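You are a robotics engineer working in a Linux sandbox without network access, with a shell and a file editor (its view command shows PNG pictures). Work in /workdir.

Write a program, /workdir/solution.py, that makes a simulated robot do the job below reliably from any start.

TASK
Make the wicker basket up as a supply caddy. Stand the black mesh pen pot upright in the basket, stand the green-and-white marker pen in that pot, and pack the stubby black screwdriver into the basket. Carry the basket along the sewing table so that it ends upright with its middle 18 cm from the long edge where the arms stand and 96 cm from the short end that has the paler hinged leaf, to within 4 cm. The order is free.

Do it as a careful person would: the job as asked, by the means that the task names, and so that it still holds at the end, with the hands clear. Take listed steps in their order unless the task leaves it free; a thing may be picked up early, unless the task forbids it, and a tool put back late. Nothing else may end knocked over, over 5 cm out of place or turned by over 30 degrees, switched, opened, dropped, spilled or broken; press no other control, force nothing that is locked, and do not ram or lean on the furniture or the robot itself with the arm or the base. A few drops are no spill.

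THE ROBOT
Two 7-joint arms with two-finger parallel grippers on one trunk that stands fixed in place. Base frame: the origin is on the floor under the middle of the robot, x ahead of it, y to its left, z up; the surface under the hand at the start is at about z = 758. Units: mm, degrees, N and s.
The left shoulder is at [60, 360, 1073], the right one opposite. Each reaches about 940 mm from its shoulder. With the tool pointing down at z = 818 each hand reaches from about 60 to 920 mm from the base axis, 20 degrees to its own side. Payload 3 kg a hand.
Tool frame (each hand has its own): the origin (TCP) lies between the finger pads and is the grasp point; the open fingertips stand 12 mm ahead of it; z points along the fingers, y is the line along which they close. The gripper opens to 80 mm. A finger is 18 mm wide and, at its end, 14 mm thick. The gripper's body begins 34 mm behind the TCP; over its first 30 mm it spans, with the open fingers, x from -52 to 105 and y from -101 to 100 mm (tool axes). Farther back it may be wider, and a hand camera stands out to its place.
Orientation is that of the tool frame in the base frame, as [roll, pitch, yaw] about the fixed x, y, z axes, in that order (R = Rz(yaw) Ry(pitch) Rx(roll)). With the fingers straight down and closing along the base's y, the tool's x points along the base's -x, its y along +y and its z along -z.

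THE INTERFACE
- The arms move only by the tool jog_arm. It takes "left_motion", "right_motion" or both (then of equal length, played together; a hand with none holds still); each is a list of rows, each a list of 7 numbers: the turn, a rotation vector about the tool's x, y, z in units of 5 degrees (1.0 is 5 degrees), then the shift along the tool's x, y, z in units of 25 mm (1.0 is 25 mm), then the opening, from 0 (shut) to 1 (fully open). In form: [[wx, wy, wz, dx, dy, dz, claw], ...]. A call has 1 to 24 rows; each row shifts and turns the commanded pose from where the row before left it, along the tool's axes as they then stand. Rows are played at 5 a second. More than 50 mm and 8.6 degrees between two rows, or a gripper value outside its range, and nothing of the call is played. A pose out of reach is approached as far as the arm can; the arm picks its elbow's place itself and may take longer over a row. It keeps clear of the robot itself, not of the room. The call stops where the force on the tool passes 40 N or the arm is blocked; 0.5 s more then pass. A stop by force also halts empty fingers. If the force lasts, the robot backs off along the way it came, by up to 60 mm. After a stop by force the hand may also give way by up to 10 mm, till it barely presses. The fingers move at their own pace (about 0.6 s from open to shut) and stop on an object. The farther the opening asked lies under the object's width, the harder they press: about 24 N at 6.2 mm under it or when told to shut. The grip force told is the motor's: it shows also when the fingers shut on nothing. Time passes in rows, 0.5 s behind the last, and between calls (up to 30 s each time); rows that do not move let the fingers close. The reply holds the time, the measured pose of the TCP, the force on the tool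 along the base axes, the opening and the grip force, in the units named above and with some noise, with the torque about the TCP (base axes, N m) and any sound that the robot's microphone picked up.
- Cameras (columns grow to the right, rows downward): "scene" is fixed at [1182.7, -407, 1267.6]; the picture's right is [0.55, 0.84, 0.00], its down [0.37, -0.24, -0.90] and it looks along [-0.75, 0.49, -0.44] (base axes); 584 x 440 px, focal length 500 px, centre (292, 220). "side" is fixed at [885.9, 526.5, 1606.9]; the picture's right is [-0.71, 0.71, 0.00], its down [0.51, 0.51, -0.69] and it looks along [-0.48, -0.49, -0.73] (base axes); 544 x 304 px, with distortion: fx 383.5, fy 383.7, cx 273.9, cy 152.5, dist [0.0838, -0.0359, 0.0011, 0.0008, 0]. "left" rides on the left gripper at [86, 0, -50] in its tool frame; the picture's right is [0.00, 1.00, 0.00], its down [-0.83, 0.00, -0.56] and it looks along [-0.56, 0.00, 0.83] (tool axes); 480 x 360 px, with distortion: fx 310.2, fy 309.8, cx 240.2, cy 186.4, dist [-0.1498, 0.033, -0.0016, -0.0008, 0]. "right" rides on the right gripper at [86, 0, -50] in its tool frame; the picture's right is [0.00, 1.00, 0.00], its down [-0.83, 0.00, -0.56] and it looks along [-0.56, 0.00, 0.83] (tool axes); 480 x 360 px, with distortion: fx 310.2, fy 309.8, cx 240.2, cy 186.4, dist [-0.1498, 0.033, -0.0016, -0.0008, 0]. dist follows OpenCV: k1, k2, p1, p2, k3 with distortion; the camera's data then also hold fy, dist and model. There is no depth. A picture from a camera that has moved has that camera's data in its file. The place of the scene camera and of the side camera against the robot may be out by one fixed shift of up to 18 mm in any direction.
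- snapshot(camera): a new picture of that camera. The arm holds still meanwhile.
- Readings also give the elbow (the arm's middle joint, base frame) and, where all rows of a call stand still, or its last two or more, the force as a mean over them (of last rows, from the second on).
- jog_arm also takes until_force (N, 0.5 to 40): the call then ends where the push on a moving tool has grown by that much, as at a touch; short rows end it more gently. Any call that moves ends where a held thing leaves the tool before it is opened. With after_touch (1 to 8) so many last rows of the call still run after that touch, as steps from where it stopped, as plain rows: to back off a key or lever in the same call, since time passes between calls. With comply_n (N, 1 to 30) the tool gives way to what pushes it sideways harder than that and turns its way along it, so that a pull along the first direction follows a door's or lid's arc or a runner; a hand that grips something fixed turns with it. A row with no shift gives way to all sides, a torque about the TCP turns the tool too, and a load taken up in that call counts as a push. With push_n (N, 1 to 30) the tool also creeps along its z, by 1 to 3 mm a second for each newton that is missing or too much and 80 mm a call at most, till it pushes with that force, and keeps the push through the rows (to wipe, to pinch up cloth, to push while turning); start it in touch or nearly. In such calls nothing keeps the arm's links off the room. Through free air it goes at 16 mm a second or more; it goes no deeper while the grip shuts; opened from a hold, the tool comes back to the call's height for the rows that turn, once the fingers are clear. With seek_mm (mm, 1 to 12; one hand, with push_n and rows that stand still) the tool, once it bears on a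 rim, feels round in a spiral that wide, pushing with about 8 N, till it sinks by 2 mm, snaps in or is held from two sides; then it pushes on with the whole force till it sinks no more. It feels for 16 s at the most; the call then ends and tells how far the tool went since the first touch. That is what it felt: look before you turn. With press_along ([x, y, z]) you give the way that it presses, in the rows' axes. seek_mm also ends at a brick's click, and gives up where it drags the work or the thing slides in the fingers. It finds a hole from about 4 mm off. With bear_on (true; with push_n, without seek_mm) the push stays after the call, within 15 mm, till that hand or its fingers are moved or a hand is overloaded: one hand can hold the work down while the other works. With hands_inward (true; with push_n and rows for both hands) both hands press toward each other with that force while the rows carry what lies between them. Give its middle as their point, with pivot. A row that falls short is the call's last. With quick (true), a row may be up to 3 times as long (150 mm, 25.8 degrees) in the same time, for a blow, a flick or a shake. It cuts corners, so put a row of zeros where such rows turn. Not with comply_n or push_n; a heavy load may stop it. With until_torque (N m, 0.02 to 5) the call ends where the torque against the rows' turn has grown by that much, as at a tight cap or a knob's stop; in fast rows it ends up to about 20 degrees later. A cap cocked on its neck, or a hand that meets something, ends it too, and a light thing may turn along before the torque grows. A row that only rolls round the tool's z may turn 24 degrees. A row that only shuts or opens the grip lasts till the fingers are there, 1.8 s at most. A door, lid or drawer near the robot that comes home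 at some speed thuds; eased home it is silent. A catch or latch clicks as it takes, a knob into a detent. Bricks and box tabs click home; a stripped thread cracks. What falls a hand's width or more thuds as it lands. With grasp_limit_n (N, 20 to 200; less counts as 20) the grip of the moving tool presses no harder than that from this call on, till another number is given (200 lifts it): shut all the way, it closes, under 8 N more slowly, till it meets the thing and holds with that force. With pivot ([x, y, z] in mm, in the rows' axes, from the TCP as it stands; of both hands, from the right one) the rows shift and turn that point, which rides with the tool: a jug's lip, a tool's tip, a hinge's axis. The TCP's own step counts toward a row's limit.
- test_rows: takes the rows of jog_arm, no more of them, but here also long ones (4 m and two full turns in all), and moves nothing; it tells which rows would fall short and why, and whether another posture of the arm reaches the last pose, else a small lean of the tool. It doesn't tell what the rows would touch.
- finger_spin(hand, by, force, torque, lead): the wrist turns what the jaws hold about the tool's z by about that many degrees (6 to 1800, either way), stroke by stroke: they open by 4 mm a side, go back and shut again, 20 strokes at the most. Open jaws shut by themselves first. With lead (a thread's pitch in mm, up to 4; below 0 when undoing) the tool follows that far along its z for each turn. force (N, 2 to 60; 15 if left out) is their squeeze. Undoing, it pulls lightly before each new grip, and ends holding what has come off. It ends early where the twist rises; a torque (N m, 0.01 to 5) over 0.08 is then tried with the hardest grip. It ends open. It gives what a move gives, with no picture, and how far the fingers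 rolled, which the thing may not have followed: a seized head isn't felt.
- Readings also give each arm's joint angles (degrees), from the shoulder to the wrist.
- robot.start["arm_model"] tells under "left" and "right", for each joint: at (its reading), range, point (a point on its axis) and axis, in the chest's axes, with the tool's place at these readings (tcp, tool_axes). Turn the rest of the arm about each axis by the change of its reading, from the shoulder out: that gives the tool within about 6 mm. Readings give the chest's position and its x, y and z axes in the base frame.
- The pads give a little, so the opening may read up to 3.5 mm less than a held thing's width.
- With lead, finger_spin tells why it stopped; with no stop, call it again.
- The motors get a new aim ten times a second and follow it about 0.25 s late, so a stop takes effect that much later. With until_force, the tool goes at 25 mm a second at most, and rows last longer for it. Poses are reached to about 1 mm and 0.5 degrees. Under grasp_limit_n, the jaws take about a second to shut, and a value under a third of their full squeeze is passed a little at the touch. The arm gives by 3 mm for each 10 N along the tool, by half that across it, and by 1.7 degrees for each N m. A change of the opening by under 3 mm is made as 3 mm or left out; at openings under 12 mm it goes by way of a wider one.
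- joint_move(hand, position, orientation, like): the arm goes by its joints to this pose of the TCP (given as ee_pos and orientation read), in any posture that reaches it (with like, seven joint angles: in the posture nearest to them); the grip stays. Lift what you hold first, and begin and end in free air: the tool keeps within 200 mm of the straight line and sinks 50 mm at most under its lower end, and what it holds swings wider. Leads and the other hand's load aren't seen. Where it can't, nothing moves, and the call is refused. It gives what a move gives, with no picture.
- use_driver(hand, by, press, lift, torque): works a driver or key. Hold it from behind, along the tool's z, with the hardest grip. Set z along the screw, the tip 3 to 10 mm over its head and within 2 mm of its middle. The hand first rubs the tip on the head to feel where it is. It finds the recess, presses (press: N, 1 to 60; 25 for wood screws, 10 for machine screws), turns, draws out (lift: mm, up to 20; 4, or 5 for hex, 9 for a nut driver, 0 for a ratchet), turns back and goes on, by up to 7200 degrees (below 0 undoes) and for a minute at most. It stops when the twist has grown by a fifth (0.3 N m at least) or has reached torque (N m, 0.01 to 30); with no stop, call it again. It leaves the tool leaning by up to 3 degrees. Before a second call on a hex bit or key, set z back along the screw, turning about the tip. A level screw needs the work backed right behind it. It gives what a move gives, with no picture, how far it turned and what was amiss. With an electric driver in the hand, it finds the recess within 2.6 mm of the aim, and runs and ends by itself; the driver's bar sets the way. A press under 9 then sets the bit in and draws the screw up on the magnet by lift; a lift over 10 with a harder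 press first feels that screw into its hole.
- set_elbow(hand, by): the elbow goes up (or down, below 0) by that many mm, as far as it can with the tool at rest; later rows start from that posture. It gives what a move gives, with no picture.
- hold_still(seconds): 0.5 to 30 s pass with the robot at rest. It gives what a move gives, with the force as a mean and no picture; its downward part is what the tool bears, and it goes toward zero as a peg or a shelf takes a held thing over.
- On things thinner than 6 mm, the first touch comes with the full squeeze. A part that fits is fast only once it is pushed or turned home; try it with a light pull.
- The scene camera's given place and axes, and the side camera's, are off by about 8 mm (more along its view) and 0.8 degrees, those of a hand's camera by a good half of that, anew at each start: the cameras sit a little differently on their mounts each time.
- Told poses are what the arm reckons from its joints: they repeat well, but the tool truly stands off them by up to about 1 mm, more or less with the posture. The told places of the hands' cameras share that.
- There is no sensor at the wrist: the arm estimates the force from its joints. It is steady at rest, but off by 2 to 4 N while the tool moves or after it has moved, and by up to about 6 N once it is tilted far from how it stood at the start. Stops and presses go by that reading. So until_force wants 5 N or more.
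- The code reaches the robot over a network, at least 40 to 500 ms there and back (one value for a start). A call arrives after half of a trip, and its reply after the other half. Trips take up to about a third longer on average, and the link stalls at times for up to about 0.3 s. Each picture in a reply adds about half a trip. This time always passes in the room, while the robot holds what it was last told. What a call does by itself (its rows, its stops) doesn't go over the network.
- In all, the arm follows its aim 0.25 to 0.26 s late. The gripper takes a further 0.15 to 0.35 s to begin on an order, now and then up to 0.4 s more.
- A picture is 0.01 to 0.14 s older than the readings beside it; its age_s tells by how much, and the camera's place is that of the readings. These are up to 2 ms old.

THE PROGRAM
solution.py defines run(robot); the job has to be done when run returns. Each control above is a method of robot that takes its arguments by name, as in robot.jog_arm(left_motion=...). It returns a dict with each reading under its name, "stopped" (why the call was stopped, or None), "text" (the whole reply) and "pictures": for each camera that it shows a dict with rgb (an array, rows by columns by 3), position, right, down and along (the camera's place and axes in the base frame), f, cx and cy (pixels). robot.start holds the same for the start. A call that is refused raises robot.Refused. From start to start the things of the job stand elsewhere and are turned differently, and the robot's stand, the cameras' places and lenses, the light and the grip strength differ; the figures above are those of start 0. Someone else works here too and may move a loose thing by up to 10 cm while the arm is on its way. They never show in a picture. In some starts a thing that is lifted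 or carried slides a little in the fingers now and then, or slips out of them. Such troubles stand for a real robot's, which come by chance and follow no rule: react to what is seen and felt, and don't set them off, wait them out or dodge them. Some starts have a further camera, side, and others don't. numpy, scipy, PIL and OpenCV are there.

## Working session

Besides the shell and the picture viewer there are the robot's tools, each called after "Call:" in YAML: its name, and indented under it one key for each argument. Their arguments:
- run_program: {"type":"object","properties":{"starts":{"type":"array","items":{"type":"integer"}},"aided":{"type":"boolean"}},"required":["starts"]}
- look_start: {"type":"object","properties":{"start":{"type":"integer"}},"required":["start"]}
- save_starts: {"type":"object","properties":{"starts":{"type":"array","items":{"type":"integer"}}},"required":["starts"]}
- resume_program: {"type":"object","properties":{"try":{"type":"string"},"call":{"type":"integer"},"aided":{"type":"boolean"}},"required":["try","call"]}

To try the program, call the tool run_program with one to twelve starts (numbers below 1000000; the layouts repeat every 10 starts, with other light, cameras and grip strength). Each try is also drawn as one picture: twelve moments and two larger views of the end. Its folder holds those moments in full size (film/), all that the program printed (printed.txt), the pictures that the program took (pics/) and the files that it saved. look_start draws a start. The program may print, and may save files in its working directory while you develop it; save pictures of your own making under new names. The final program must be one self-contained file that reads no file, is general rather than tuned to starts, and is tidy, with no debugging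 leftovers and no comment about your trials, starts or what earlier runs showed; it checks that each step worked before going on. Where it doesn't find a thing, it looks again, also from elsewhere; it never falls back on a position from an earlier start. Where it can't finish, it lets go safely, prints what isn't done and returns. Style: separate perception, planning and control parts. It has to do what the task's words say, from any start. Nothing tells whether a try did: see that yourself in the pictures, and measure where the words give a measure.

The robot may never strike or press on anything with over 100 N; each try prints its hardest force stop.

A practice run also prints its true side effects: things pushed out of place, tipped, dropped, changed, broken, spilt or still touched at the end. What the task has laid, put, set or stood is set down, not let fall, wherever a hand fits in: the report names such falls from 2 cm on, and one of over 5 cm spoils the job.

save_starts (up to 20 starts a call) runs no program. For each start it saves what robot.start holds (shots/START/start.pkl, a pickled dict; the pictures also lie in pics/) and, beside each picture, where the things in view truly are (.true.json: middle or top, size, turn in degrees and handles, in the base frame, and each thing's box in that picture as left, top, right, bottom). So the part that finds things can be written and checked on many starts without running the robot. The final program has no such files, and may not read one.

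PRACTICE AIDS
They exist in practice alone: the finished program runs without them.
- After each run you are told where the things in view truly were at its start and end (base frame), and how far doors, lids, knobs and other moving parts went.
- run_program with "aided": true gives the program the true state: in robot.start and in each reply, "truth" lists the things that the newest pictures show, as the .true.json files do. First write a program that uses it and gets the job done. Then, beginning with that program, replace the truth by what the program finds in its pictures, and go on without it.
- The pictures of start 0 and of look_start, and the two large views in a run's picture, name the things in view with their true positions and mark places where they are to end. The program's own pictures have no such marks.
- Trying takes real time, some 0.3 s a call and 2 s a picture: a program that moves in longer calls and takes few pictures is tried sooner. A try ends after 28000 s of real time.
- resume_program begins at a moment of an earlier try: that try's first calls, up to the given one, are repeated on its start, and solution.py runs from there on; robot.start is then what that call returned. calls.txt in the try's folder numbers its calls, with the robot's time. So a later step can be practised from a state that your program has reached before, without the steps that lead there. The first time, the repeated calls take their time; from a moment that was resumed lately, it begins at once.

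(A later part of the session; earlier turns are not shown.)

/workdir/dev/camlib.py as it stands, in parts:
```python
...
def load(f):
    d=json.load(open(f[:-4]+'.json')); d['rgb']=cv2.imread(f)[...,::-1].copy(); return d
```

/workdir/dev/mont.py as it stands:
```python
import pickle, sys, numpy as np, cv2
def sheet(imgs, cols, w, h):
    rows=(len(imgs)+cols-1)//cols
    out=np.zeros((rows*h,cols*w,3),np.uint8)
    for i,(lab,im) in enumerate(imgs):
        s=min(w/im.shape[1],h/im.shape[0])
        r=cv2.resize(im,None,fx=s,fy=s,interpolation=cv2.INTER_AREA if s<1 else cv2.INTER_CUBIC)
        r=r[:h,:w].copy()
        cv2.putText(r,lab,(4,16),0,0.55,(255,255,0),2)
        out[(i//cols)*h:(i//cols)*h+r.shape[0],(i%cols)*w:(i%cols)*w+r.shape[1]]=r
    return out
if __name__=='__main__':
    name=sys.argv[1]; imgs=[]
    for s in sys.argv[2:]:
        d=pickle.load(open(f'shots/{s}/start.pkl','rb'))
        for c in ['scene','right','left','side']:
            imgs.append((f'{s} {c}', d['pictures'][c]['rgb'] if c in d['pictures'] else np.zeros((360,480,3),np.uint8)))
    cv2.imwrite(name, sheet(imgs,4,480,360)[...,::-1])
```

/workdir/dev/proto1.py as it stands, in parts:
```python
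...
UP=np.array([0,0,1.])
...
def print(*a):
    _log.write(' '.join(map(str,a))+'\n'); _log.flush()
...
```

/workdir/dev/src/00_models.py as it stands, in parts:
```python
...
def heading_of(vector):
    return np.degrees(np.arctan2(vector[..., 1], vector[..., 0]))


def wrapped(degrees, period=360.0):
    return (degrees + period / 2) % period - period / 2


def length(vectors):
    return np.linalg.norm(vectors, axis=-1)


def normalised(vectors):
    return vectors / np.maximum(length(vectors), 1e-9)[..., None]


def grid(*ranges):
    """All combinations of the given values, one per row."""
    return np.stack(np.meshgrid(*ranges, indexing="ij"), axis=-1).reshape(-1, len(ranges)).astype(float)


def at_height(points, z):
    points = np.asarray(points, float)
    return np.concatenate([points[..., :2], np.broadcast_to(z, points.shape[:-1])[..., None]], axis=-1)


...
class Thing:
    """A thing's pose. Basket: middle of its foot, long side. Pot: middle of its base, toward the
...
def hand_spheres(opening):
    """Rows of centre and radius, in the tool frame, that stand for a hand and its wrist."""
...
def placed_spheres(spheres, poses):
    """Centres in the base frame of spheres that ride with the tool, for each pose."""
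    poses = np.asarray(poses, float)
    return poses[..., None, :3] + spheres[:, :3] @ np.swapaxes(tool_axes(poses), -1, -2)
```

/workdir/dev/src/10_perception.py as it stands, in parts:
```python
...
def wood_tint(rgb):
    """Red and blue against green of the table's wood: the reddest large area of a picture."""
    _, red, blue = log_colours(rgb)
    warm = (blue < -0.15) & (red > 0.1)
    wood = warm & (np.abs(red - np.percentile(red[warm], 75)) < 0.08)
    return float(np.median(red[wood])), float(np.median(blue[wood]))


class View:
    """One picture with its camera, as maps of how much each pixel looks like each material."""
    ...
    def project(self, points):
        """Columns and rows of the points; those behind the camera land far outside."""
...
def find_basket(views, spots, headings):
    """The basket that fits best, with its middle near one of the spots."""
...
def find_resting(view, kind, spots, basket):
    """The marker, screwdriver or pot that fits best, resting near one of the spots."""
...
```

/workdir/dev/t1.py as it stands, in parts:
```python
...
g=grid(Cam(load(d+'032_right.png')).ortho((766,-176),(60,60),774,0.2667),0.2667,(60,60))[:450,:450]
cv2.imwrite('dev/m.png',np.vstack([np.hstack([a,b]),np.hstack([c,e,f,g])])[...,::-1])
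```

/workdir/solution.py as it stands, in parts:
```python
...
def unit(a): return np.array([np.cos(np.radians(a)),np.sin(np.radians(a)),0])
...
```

```bash
cd /workdir; ls shots/0/pics; python3 - <<'E'
import json
d=json.load(open('shots/0/pics/000_scene.true.json')) if __import__('os').path.exists('shots/0/pics/000_scene.true.json') else None
print(json.dumps(d)[:2500])
E
cat runs/005_start1/log.txt | grep '##' | cut -c1-330; ls runs/005_start1/pics | grep png | tr '\n' ' '; cat runs/005_start1/calls.txt | head -70 | cut -c1-100
```

```text
000_left.json
000_left.png
000_left.true.json
000_right.json
000_right.png
000_right.true.json
000_scene.json
000_scene.png
000_scene.true.json
000_side.json
000_side.png
000_side.true.json
{"time_s": 0.0, "things": [{"name": "pen pot", "centre": [518.0, 365.0, 807.0], "size": [80.0, 80.0, 98.0], "yaw": 29.0, "tilt": 0, "foot_top_z": [758.0, 856.0], "box": [403, 189, 448, 246]}, {"name": "basket", "top": [660.0, 100.0, 766.0], "size": [262.0, 162.0], "yaw": -90.0}, {"name": "marker pen", "centre": [718.0, -133.0, 767.0], "size": [135.0, 20.0, 18.0], "yaw": 12.0, "tilt": 0, "foot_top_z": [758.0, 776.0], "box": [235, 351, 311, 412]}, {"name": "stubby screwdriver", "centre": [683.0, -239.0, 774.0], "size": [95.0, 36.0, 33.0], "yaw": -87.0, "tilt": 0, "foot_top_z": [758.0, 791.0], "handles": [[681.0, -213.0, 774.0]], "box": [154, 366, 222, 413]}, {"name": "finished-work basket", "centre": [660.0, 100.0, 808.0], "size": [320.0, 220.0, 100.0], "yaw": -90.0, "tilt": 0, "foot_top_z": [758.0, 858.0], "box": [265, 217, 487, 370]}, {"name": "table front", "top": [660.0, -60.0, 758.0], "size": [1660.0, 340.0], "yaw": -90.0}]}
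## start [('pen po', [546.0, 476.0, 807.0], 116.0, 0), ('marker', [589.0, -487.0, 767.0], -105.0, 0), ('stubby', [834.0, -305.0, 774.0], -66.0, 0), ('finish', [639.0, 8.0, 808.0], -81.0, 0)]
## hover [('pen po', [546.0, 476.0, 807.0], 116.0, 0), ('marker', [589.0, -487.0, 767.0], -105.0, 0), ('stubby', [834.0, -305.0, 774.0], -66.0, 0), ('finish', [639.0, 8.0, 808.0], -81.0, 0)]
## sd lifted [('pen po', [546.0, 476.0, 807.0], 116.0, 0), ('marker', [589.0, -487.0, 767.0], -105.0, 0), ('stubby', [833.0, -305.0, 905.0], -65.0, 5), ('finish', [639.0, 8.0, 808.0], -81.0, 0)]
## sd over [('pen po', [546.0, 476.0, 807.0], 116.0, 0), ('marker', [589.0, -487.0, 767.0], -105.0, 0), ('stubby', [646.0, -20.0, 905.0], -170.0, 5), ('finish', [639.0, 8.0, 808.0], -81.0, 0)]
## sd down [('pen po', [546.0, 476.0, 807.0], 116.0, 0), ('marker', [589.0, -487.0, 767.0], -105.0, 0), ('stubby', [646.0, -19.0, 783.0], -170.0, 5), ('finish', [639.0, 8.0, 808.0], -81.0, 0)]
## sd placed [('pen po', [546.0, 476.0, 807.0], 116.0, 0), ('marker', [589.0, -487.0, 767.0], -105.0, 0), ('stubby', [646.0, -22.0, 782.0], -170.0, 0), ('finish', [639.0, 8.0, 808.0], -81.0, 0)]
## hover [('pen po', [546.0, 476.0, 807.0], 116.0, 0), ('marker', [589.0, -487.0, 767.0], -105.0, 0), ('stubby', [646.0, -22.0, 782.0], -170.0, 0), ('finish', [639.0, 8.0, 808.0], -81.0, 0)]
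## pot lifted [('pen po', [545.0, 478.0, 924.0], 114.0, 0), ('marker', [589.0, -487.0, 767.0], -105.0, 0), ('stubby', [646.0, -22.0, 782.0], -170.0, 0), ('finish', [639.0, 8.0, 808.0], -81.0, 0)]
## pot over [('pen po', [641.0, 52.0, 923.0], 114.0, 0), ('marker', [589.0, -487.0, 767.0], -105.0, 0), ('stubby', [646.0, -22.0, 782.0], -170.0, 0), ('finish', [639.0, 8.0, 808.0], -81.0, 0)]
## pot down [('pen po', [642.0, 54.0, 815.0], 114.0, 0), ('marker', [589.0, -487.0, 767.0], -105.0, 0), ('stubby', [646.0, -22.0, 782.0], -170.0, 0), ('finish', [639.0, 8.0, 808.0], -81.0, 0)]
## pot placed [('pen po', [641.0, 53.0, 815.0], 114.0, 0), ('marker', [589.0, -487.0, 767.0], -105.0, 0), ('stubby', [646.0, -22.0, 782.0], -170.0, 0), ('finish', [639.0, 8.0, 808.0], -81.0, 0)]
## hover [('pen po', [641.0, 53.0, 815.0], 114.0, 0), ('marker', [589.0, -487.0, 767.0], -105.0, 0), ('stubby', [646.0, -22.0, 782.0], -170.0, 0), ('finish', [639.0, 8.0, 808.0], -81.0, 0)]
## at [('pen po', [641.0, 53.0, 815.0], 114.0, 0), ('marker', [589.0, -487.0, 767.0], -105.0, 0), ('stubby', [646.0, -22.0, 782.0], -170.0, 0), ('finish', [639.0, 8.0, 808.0], -81.0, 0)]
## marker lifted [('pen po', [641.0, 53.0, 815.0], 114.0, 0), ('marker', [588.0, -487.0, 826.0], -104.0, 1), ('stubby', [646.0, -22.0, 782.0], -170.0, 0), ('finish', [639.0, 8.0, 808.0], -81.0, 0)]
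## m up [('pen po', [641.0, 53.0, 815.0], 114.0, 0), ('marker', [589.0, -332.0, 969.0], -104.0, 32), ('stubby', [646.0, -22.0, 782.0], -170.0, 0), ('finish', [639.0, 8.0, 808.0], -81.0, 0)]
## marker turned [('pen po', [641.0, 53.0, 815.0], 114.0, 0), ('marker', [599.0, -250.0, 964.0], -76.0, 81), ('stubby', [646.0, -22.0, 782.0], -170.0, 0), ('finish', [639.0, 8.0, 808.0], -81.0, 0)]
## marker over [('pen po', [641.0, 53.0, 815.0], 114.0, 0), ('marker', [638.0, 73.0, 951.0], -78.0, 80), ('stubby', [646.0, -22.0, 782.0], -170.0, 0), ('finish', [639.0, 8.0, 808.0], -81.0, 0)]
## marker down [('pen po', [641.0, 53.0, 815.0], 114.0, 0), ('marker', [640.0, 53.0, 838.0], -78.0, 80), ('stubby', [646.0, -22.0, 782.0], -170.0, 0), ('finish', [639.0, 8.0, 808.0], -81.0, 0)]
## released [('pen po', [641.0, 54.0, 815.0], 114.0, 0), ('marker', [638.0, 68.0, 835.0], -81.0, 68), ('stubby', [646.0, -22.0, 782.0], -170.0, 0), ('finish', [639.0, 8.0, 808.0], -81.0, 0)]
## marker placed [('pen po', [641.0, 54.0, 815.0], 114.0, 0), ('marker', [638.0, 68.0, 835.0], -81.0, 68), ('stubby', [646.0, -22.0, 782.0], -170.0, 0), ('finish', [639.0, 8.0, 808.0], -81.0, 0)]
## gripped [('pen po', [641.0, 53.0, 815.0], 114.0, 1), ('marker', [640.0, 67.0, 835.0], -84.0, 66), ('stubby', [647.0, -23.0, 782.0], -170.0, 0), ('finish', [639.0, 6.0, 808.0], -81.0, 0)]
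## basket lifted [('pen po', [639.0, 51.0, 835.0], 115.0, 3), ('marker', [637.0, 65.0, 853.0], -84.0, 63), ('stubby', [645.0, -26.0, 807.0], -170.0, 3), ('finish', [637.0, 5.0, 831.0], -80.0, 3)]
000_left.png 000_right.png 000_scene.png 000_side.png 004_right.png 006_right.png 010_right.png 012_right.png 016_scene.png 019_right.png 023_left.png 025_left.png 029_left.png 031_left.png 037_left.png 041_right.png 046_right.png 050_right.png 053_right.png 054_scene.png 056_right.png 058_scene.png 061_right.png 067_left.png 068_right.png 070_left.png 071_right.png 076_scene.png 077_left.png 1 2.4 s jog_arm
2 6.2 s jog_arm
3 6.2 s snapshot
4 8.4 s jog_arm
5 8.5 s snapshot
6 10.2 s jog_arm
7 12.1 s jog_arm
8 12.2 s snapshot
9 16.1 s jog_arm
10 16.2 s snapshot
11 18.0 s jog_arm
12 19.6 s jog_arm
13 19.7 s snapshot
14 20.9 s jog_arm
15 22.5 s jog_arm
16 22.6 s snapshot
17 25.4 s jog_arm
18 27.1 s jog_arm
19 27.2 s snapshot
20 29.0 s jog_arm
21 29.1 s snapshot
22 30.3 s jog_arm
23 31.9 s jog_arm
24 31.9 s snapshot
25 36.2 s jog_arm
26 36.2 s snapshot
27 37.9 s jog_arm
28 39.3 s jog_arm
29 40.7 s jog_arm
30 42.1 s jog_arm
31 42.1 s snapshot
32 45.6 s jog_arm
33 48.7 s jog_arm
34 48.8 s snapshot
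35 50.6 s jog_arm
36 52.2 s jog_arm
37 53.4 s jog_arm
38 53.5 s snapshot
39 56.1 s jog_arm
40 58.3 s jog_arm
41 58.3 s snapshot
42 61.8 s jog_arm
43 61.8 s snapshot
44 61.9 s snapshot
45 64.0 s jog_arm
46 64.0 s snapshot
47 65.8 s jog_arm
48 65.9 s snapshot
49 67.1 s jog_arm
50 68.9 s jog_arm
51 69.0 s snapshot
52 71.8 s jog_arm
53 74.9 s jog_arm
54 79.0 s jog_arm
55 79.1 s snapshot
56 79.2 s snapshot
57 81.2 s jog_arm
58 81.3 s snapshot
59 81.4 s snapshot
60 83.0 s jog_arm
61 84.6 s jog_arm
62 86.2 s hold_still
63 86.2 s snapshot
64 86.4 s snapshot
```

```bash
cd /workdir; cat > dev/build.sh <<'E'
#!/bin/bash
# build.sh [dev]  -> solution.py (with the logging harness appended when "dev" is given)
cd /workdir
python3 - "$@" <<'P'
import glob, sys
parts=[open(f).read().rstrip('\n') for f in sorted(glob.glob('dev/src/[0-9]*.py'))]
text='\n\n\n'.join(parts)+'\n'
open('dev/sol.py','w').write(text)
if 'lib' in sys.argv: sys.exit()
if 'dev' in sys.argv: text+='\n\n'+open('dev/harness.py').read()
open('solution.py','w').write(text)
P
E
chmod +x dev/build.sh; dev/build.sh lib
cat > dev/t_shots.py <<'E'
import sys, json, pickle, time
sys.path.insert(0,'/workdir/dev')
from sol import *
np.set_printoptions(precision=1,suppress=True,linewidth=160)
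NAMES={BASKET:'finished-work basket',POT:'pen pot',MARKER:'marker pen',DRIVER:'stubby screwdriver'}
def true_of(things,kind):
    t={x['name']:x for x in things}.get(NAMES[kind])
    if t is None: return None
    c=np.array(t['handles'][0] if kind==DRIVER else t['centre']); return c,t['yaw'],t.get('box')
for s in sys.argv[1:]:
    d=pickle.load(open(f'shots/{s}/start.pkl','rb'))
    for cam in HANDS:
        things=json.load(open(f'shots/{s}/pics/000_{cam}.true.json'))['things']
        allthings=json.load(open(f'shots/{s}/pics/000_scene.true.json'))['things']
        pic=d['pictures'][cam]; tint=wood_tint(pic['rgb'])
        sph=[]
        for h in HANDS:
            o=d[h+'_orientation']; pose=np.r_[d[h+'_ee_pos'],o[2],-o[1],wrapped(o[0]-180)]
            hs=hand_spheres(80)
            if h==cam: hs=hs[hs[:,2]>-30]
            sph.append(np.c_[placed_spheres(hs,pose),hs[:,3]+2])
        v=View(pic,tint,np.vstack(sph))
        t0=time.time(); b=find_basket([v],grid(np.arange(500,900,20),np.arange(-500,600,20)),np.arange(0,180,10.)); tb=time.time()-t0
        tr=true_of(allthings,BASKET)
        out=f'{s:>2} {cam:5} tint {tint[0]:.2f},{tint[1]:.2f} B {b.score:.2f} e={b.origin[:2]-tr[0][:2]} {wrapped(heading_of(b.axis)-tr[1],180):.0f} {tb:.1f}s'
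        B=Thing(BASKET,at_height(tr[0],TABLE_Z),unit(tr[1]))
        for kind in (POT,MARKER,DRIVER):
            t0=time.time()
            spots=grid(np.arange(440,950,7),np.arange(-750,800,7))
            f=find_resting(v,kind,spots,B); tr=true_of(allthings,kind) or true_of(things,kind)
            vis=true_of(things,kind) is not None
            if tr is None: out+=f' | {kind[:3]} {f.score:.2f} ?'; continue
            e=f.origin[:2]-tr[0][:2]
            out+=f' | {kind[:3]}{"*" if vis else " "} {f.score:.2f} e={e if length(e)<40 else "far"}'+('' if kind==POT or length(e)>40 else f' {wrapped(heading_of(f.axis)-tr[1]):.0f}')+f' {time.time()-t0:.1f}s'
        print(out,flush=True)
E
timeout 500 python3 dev/t_shots.py 0 1 2 3 4 5
```

```text
 0 left  tint 0.46,-0.42 B 0.82 e=[3.5 3. ] -1 0.8s | pen* 0.69 e=[3. 5.] 0.1s | mar* 0.00 e=far 0.0s | scr* 0.57 e=far 0.7s
 0 right tint 0.51,-0.43 B 0.62 e=[3.8 5.5] 1 0.6s | pen* 0.25 e=far 1.5s | mar* 0.84 e=[7.9 1.7] -0 0.1s | scr* 0.57 e=[ 4. -2.] -0 0.7s
 1 left  tint 0.54,-0.49 B 0.69 e=[-8.   2.2] -0 1.0s | pen* 0.31 e=[-3.  -7.5] 0.1s | mar* 0.00 e=far 0.0s | scr* 0.65 e=far 0.8s
 1 right tint 0.56,-0.48 B 0.72 e=[-2.8  1.5] 1 0.5s | pen* 0.21 e=far 1.3s | mar* 1.00 e=[1.2 2.3] 1 0.0s | scr* 0.58 e=far 0.6s
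 2 left  tint 0.48,-0.42 B 0.76 e=[-0.5 -3. ] 0 0.5s | pen* 0.54 e=[-6.   4.5] 0.1s | mar* 0.00 e=far 0.0s | scr* 0.63 e=far 0.4s
 2 right tint 0.44,-0.36 B 0.58 e=[4.2 5.2] 5 0.5s | pen* 0.25 e=far 0.9s | mar* 1.00 e=[ 0.2 -7. ] -1 0.0s | scr* 0.85 e=[ 3.5 -4. ] -7 0.4s
 3 left  tint 0.50,-0.47 B 0.84 e=[-3.8 -3. ] -0 0.5s | pen* 0.59 e=[-2.5 -4. ] 0.1s | mar* 0.24 e=far 0.0s | scr* 0.51 e=far 0.7s
 3 right tint 0.49,-0.41 B 0.77 e=[-0.8  8.2] 2 0.6s | pen* 0.23 e=far 0.9s | mar* 0.88 e=[2.6 2.3] -2 0.1s | scr* 0.99 e=[-3.  4.] -1 0.4s
 4 left  tint 0.50,-0.48 B 0.77 e=[-7.8 -6. ] -2 0.6s | pen* 0.69 e=[ 0.5 -4. ] 0.1s | mar* 0.00 e=far 0.0s | scr* 0.59 e=far 0.5s
 4 right tint 0.47,-0.48 B 0.67 e=[-5.5  6.8] 2 0.6s | pen* 0.27 e=far 1.2s | mar* 0.94 e=[-1.9  0.7] -0 0.1s | scr* 0.66 e=[-5.  2.] -2 0.5s
 5 left  tint 0.46,-0.44 B 0.83 e=[ 0.8 -0.5] 0 0.5s | pen* 0.63 e=[0.5 1.5] 0.1s | mar* 0.00 e=far 0.0s | scr* 0.52 e=far 0.4s
 5 right tint 0.48,-0.46 B 0.77 e=[ 2.5 -3.5] -0 0.5s | pen* 0.19 e=far 0.6s | mar* 1.00 e=[2.5 2.5] -2 0.1s | scr* 0.63 e=[ 2.  -4.5] 2 0.3s
```

```bash
cd /workdir; cat > dev/t_draw.py <<'E'
import sys, json, pickle, time
sys.path.insert(0,'/workdir/dev')
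from sol import *
from mont import sheet
COL={BASKET:(0,255,255),POT:(255,0,255),MARKER:(0,255,0),DRIVER:(255,0,0)}
def draw(im,v,t,label=None):
    if t.kind==BASKET:
        a=np.cross(UP,t.axis); P=np.array([t.origin+t.axis*159*i+a*109*j+UP*94 for i,j in((1,1),(1,-1),(-1,-1),(-1,1),(1,1))]); lines=[np.concatenate([np.linspace(P[i],P[i+1],8) for i in range(4)])]
    elif t.kind==POT:
        f=normalised(np.cross(t.axis,[0.3,1,0.1])); r=unit(np.arange(0,361,15.))[:,:2]@np.stack([f,np.cross(t.axis,f)])*40
        lines=[t.origin+r+t.axis*k for k in (7,97)]
    else:
        lines=[np.array([t.origin+t.axis*k for k in ((-67,18,67) if t.kind==MARKER else (-22,36,73))])]
    for L in lines:
        c,r=v.project(L); p=np.c_[c,r]
        if np.abs(p).max()<3000:
            cv2.polylines(im,[(p*16).astype(np.int32)],False,COL[t.kind],1,cv2.LINE_AA,4)
    if np.abs(p).max()<3000: cv2.putText(im,label or '%.2f'%t.score,(int(p[0,0])+5,int(p[0,1])-5),0,0.45,COL[t.kind],1,cv2.LINE_AA)
if __name__=='__main__':
  out=[]
  for s in sys.argv[1:]:
    d=pickle.load(open(f'shots/{s}/start.pkl','rb'))
    for cam in HANDS:
        pic=d['pictures'][cam]; tint=wood_tint(pic['rgb']); sph=[]
        for h in HANDS:
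            o=d[h+'_orientation']; pose=np.r_[d[h+'_ee_pos'],o[2],-o[1],wrapped(o[0]-180)]
            hs=hand_spheres(80)
            if h==cam: hs=hs[hs[:,2]>-30]
            sph.append(np.c_[placed_spheres(hs,pose),hs[:,3]+2])
        v=View(pic,tint,np.vstack(sph)); im=pic['rgb'].copy()
        im[np.isnan(v.maps['wood'])]//=2
        b=find_basket([v],grid(np.arange(500,900,20),np.arange(-500,600,20)),np.arange(0,180,10.)); draw(im,v,b)
        for kind in (POT,MARKER,DRIVER):
            draw(im,v,find_resting(v,kind,grid(np.arange(440,950,7),np.arange(-750,800,7)),b))
        out.append((f'{s} {cam}',im[...,::-1]))
        out.append(('black',np.repeat((np.nan_to_num(v.maps['black'],nan=0.3)*255).astype(np.uint8)[...,None],3,2)))
  cv2.imwrite('dev/m.png',sheet(out,4,480,360))
E
python3 dev/t_draw.py 0 1 2
```

```text
(no output)
```

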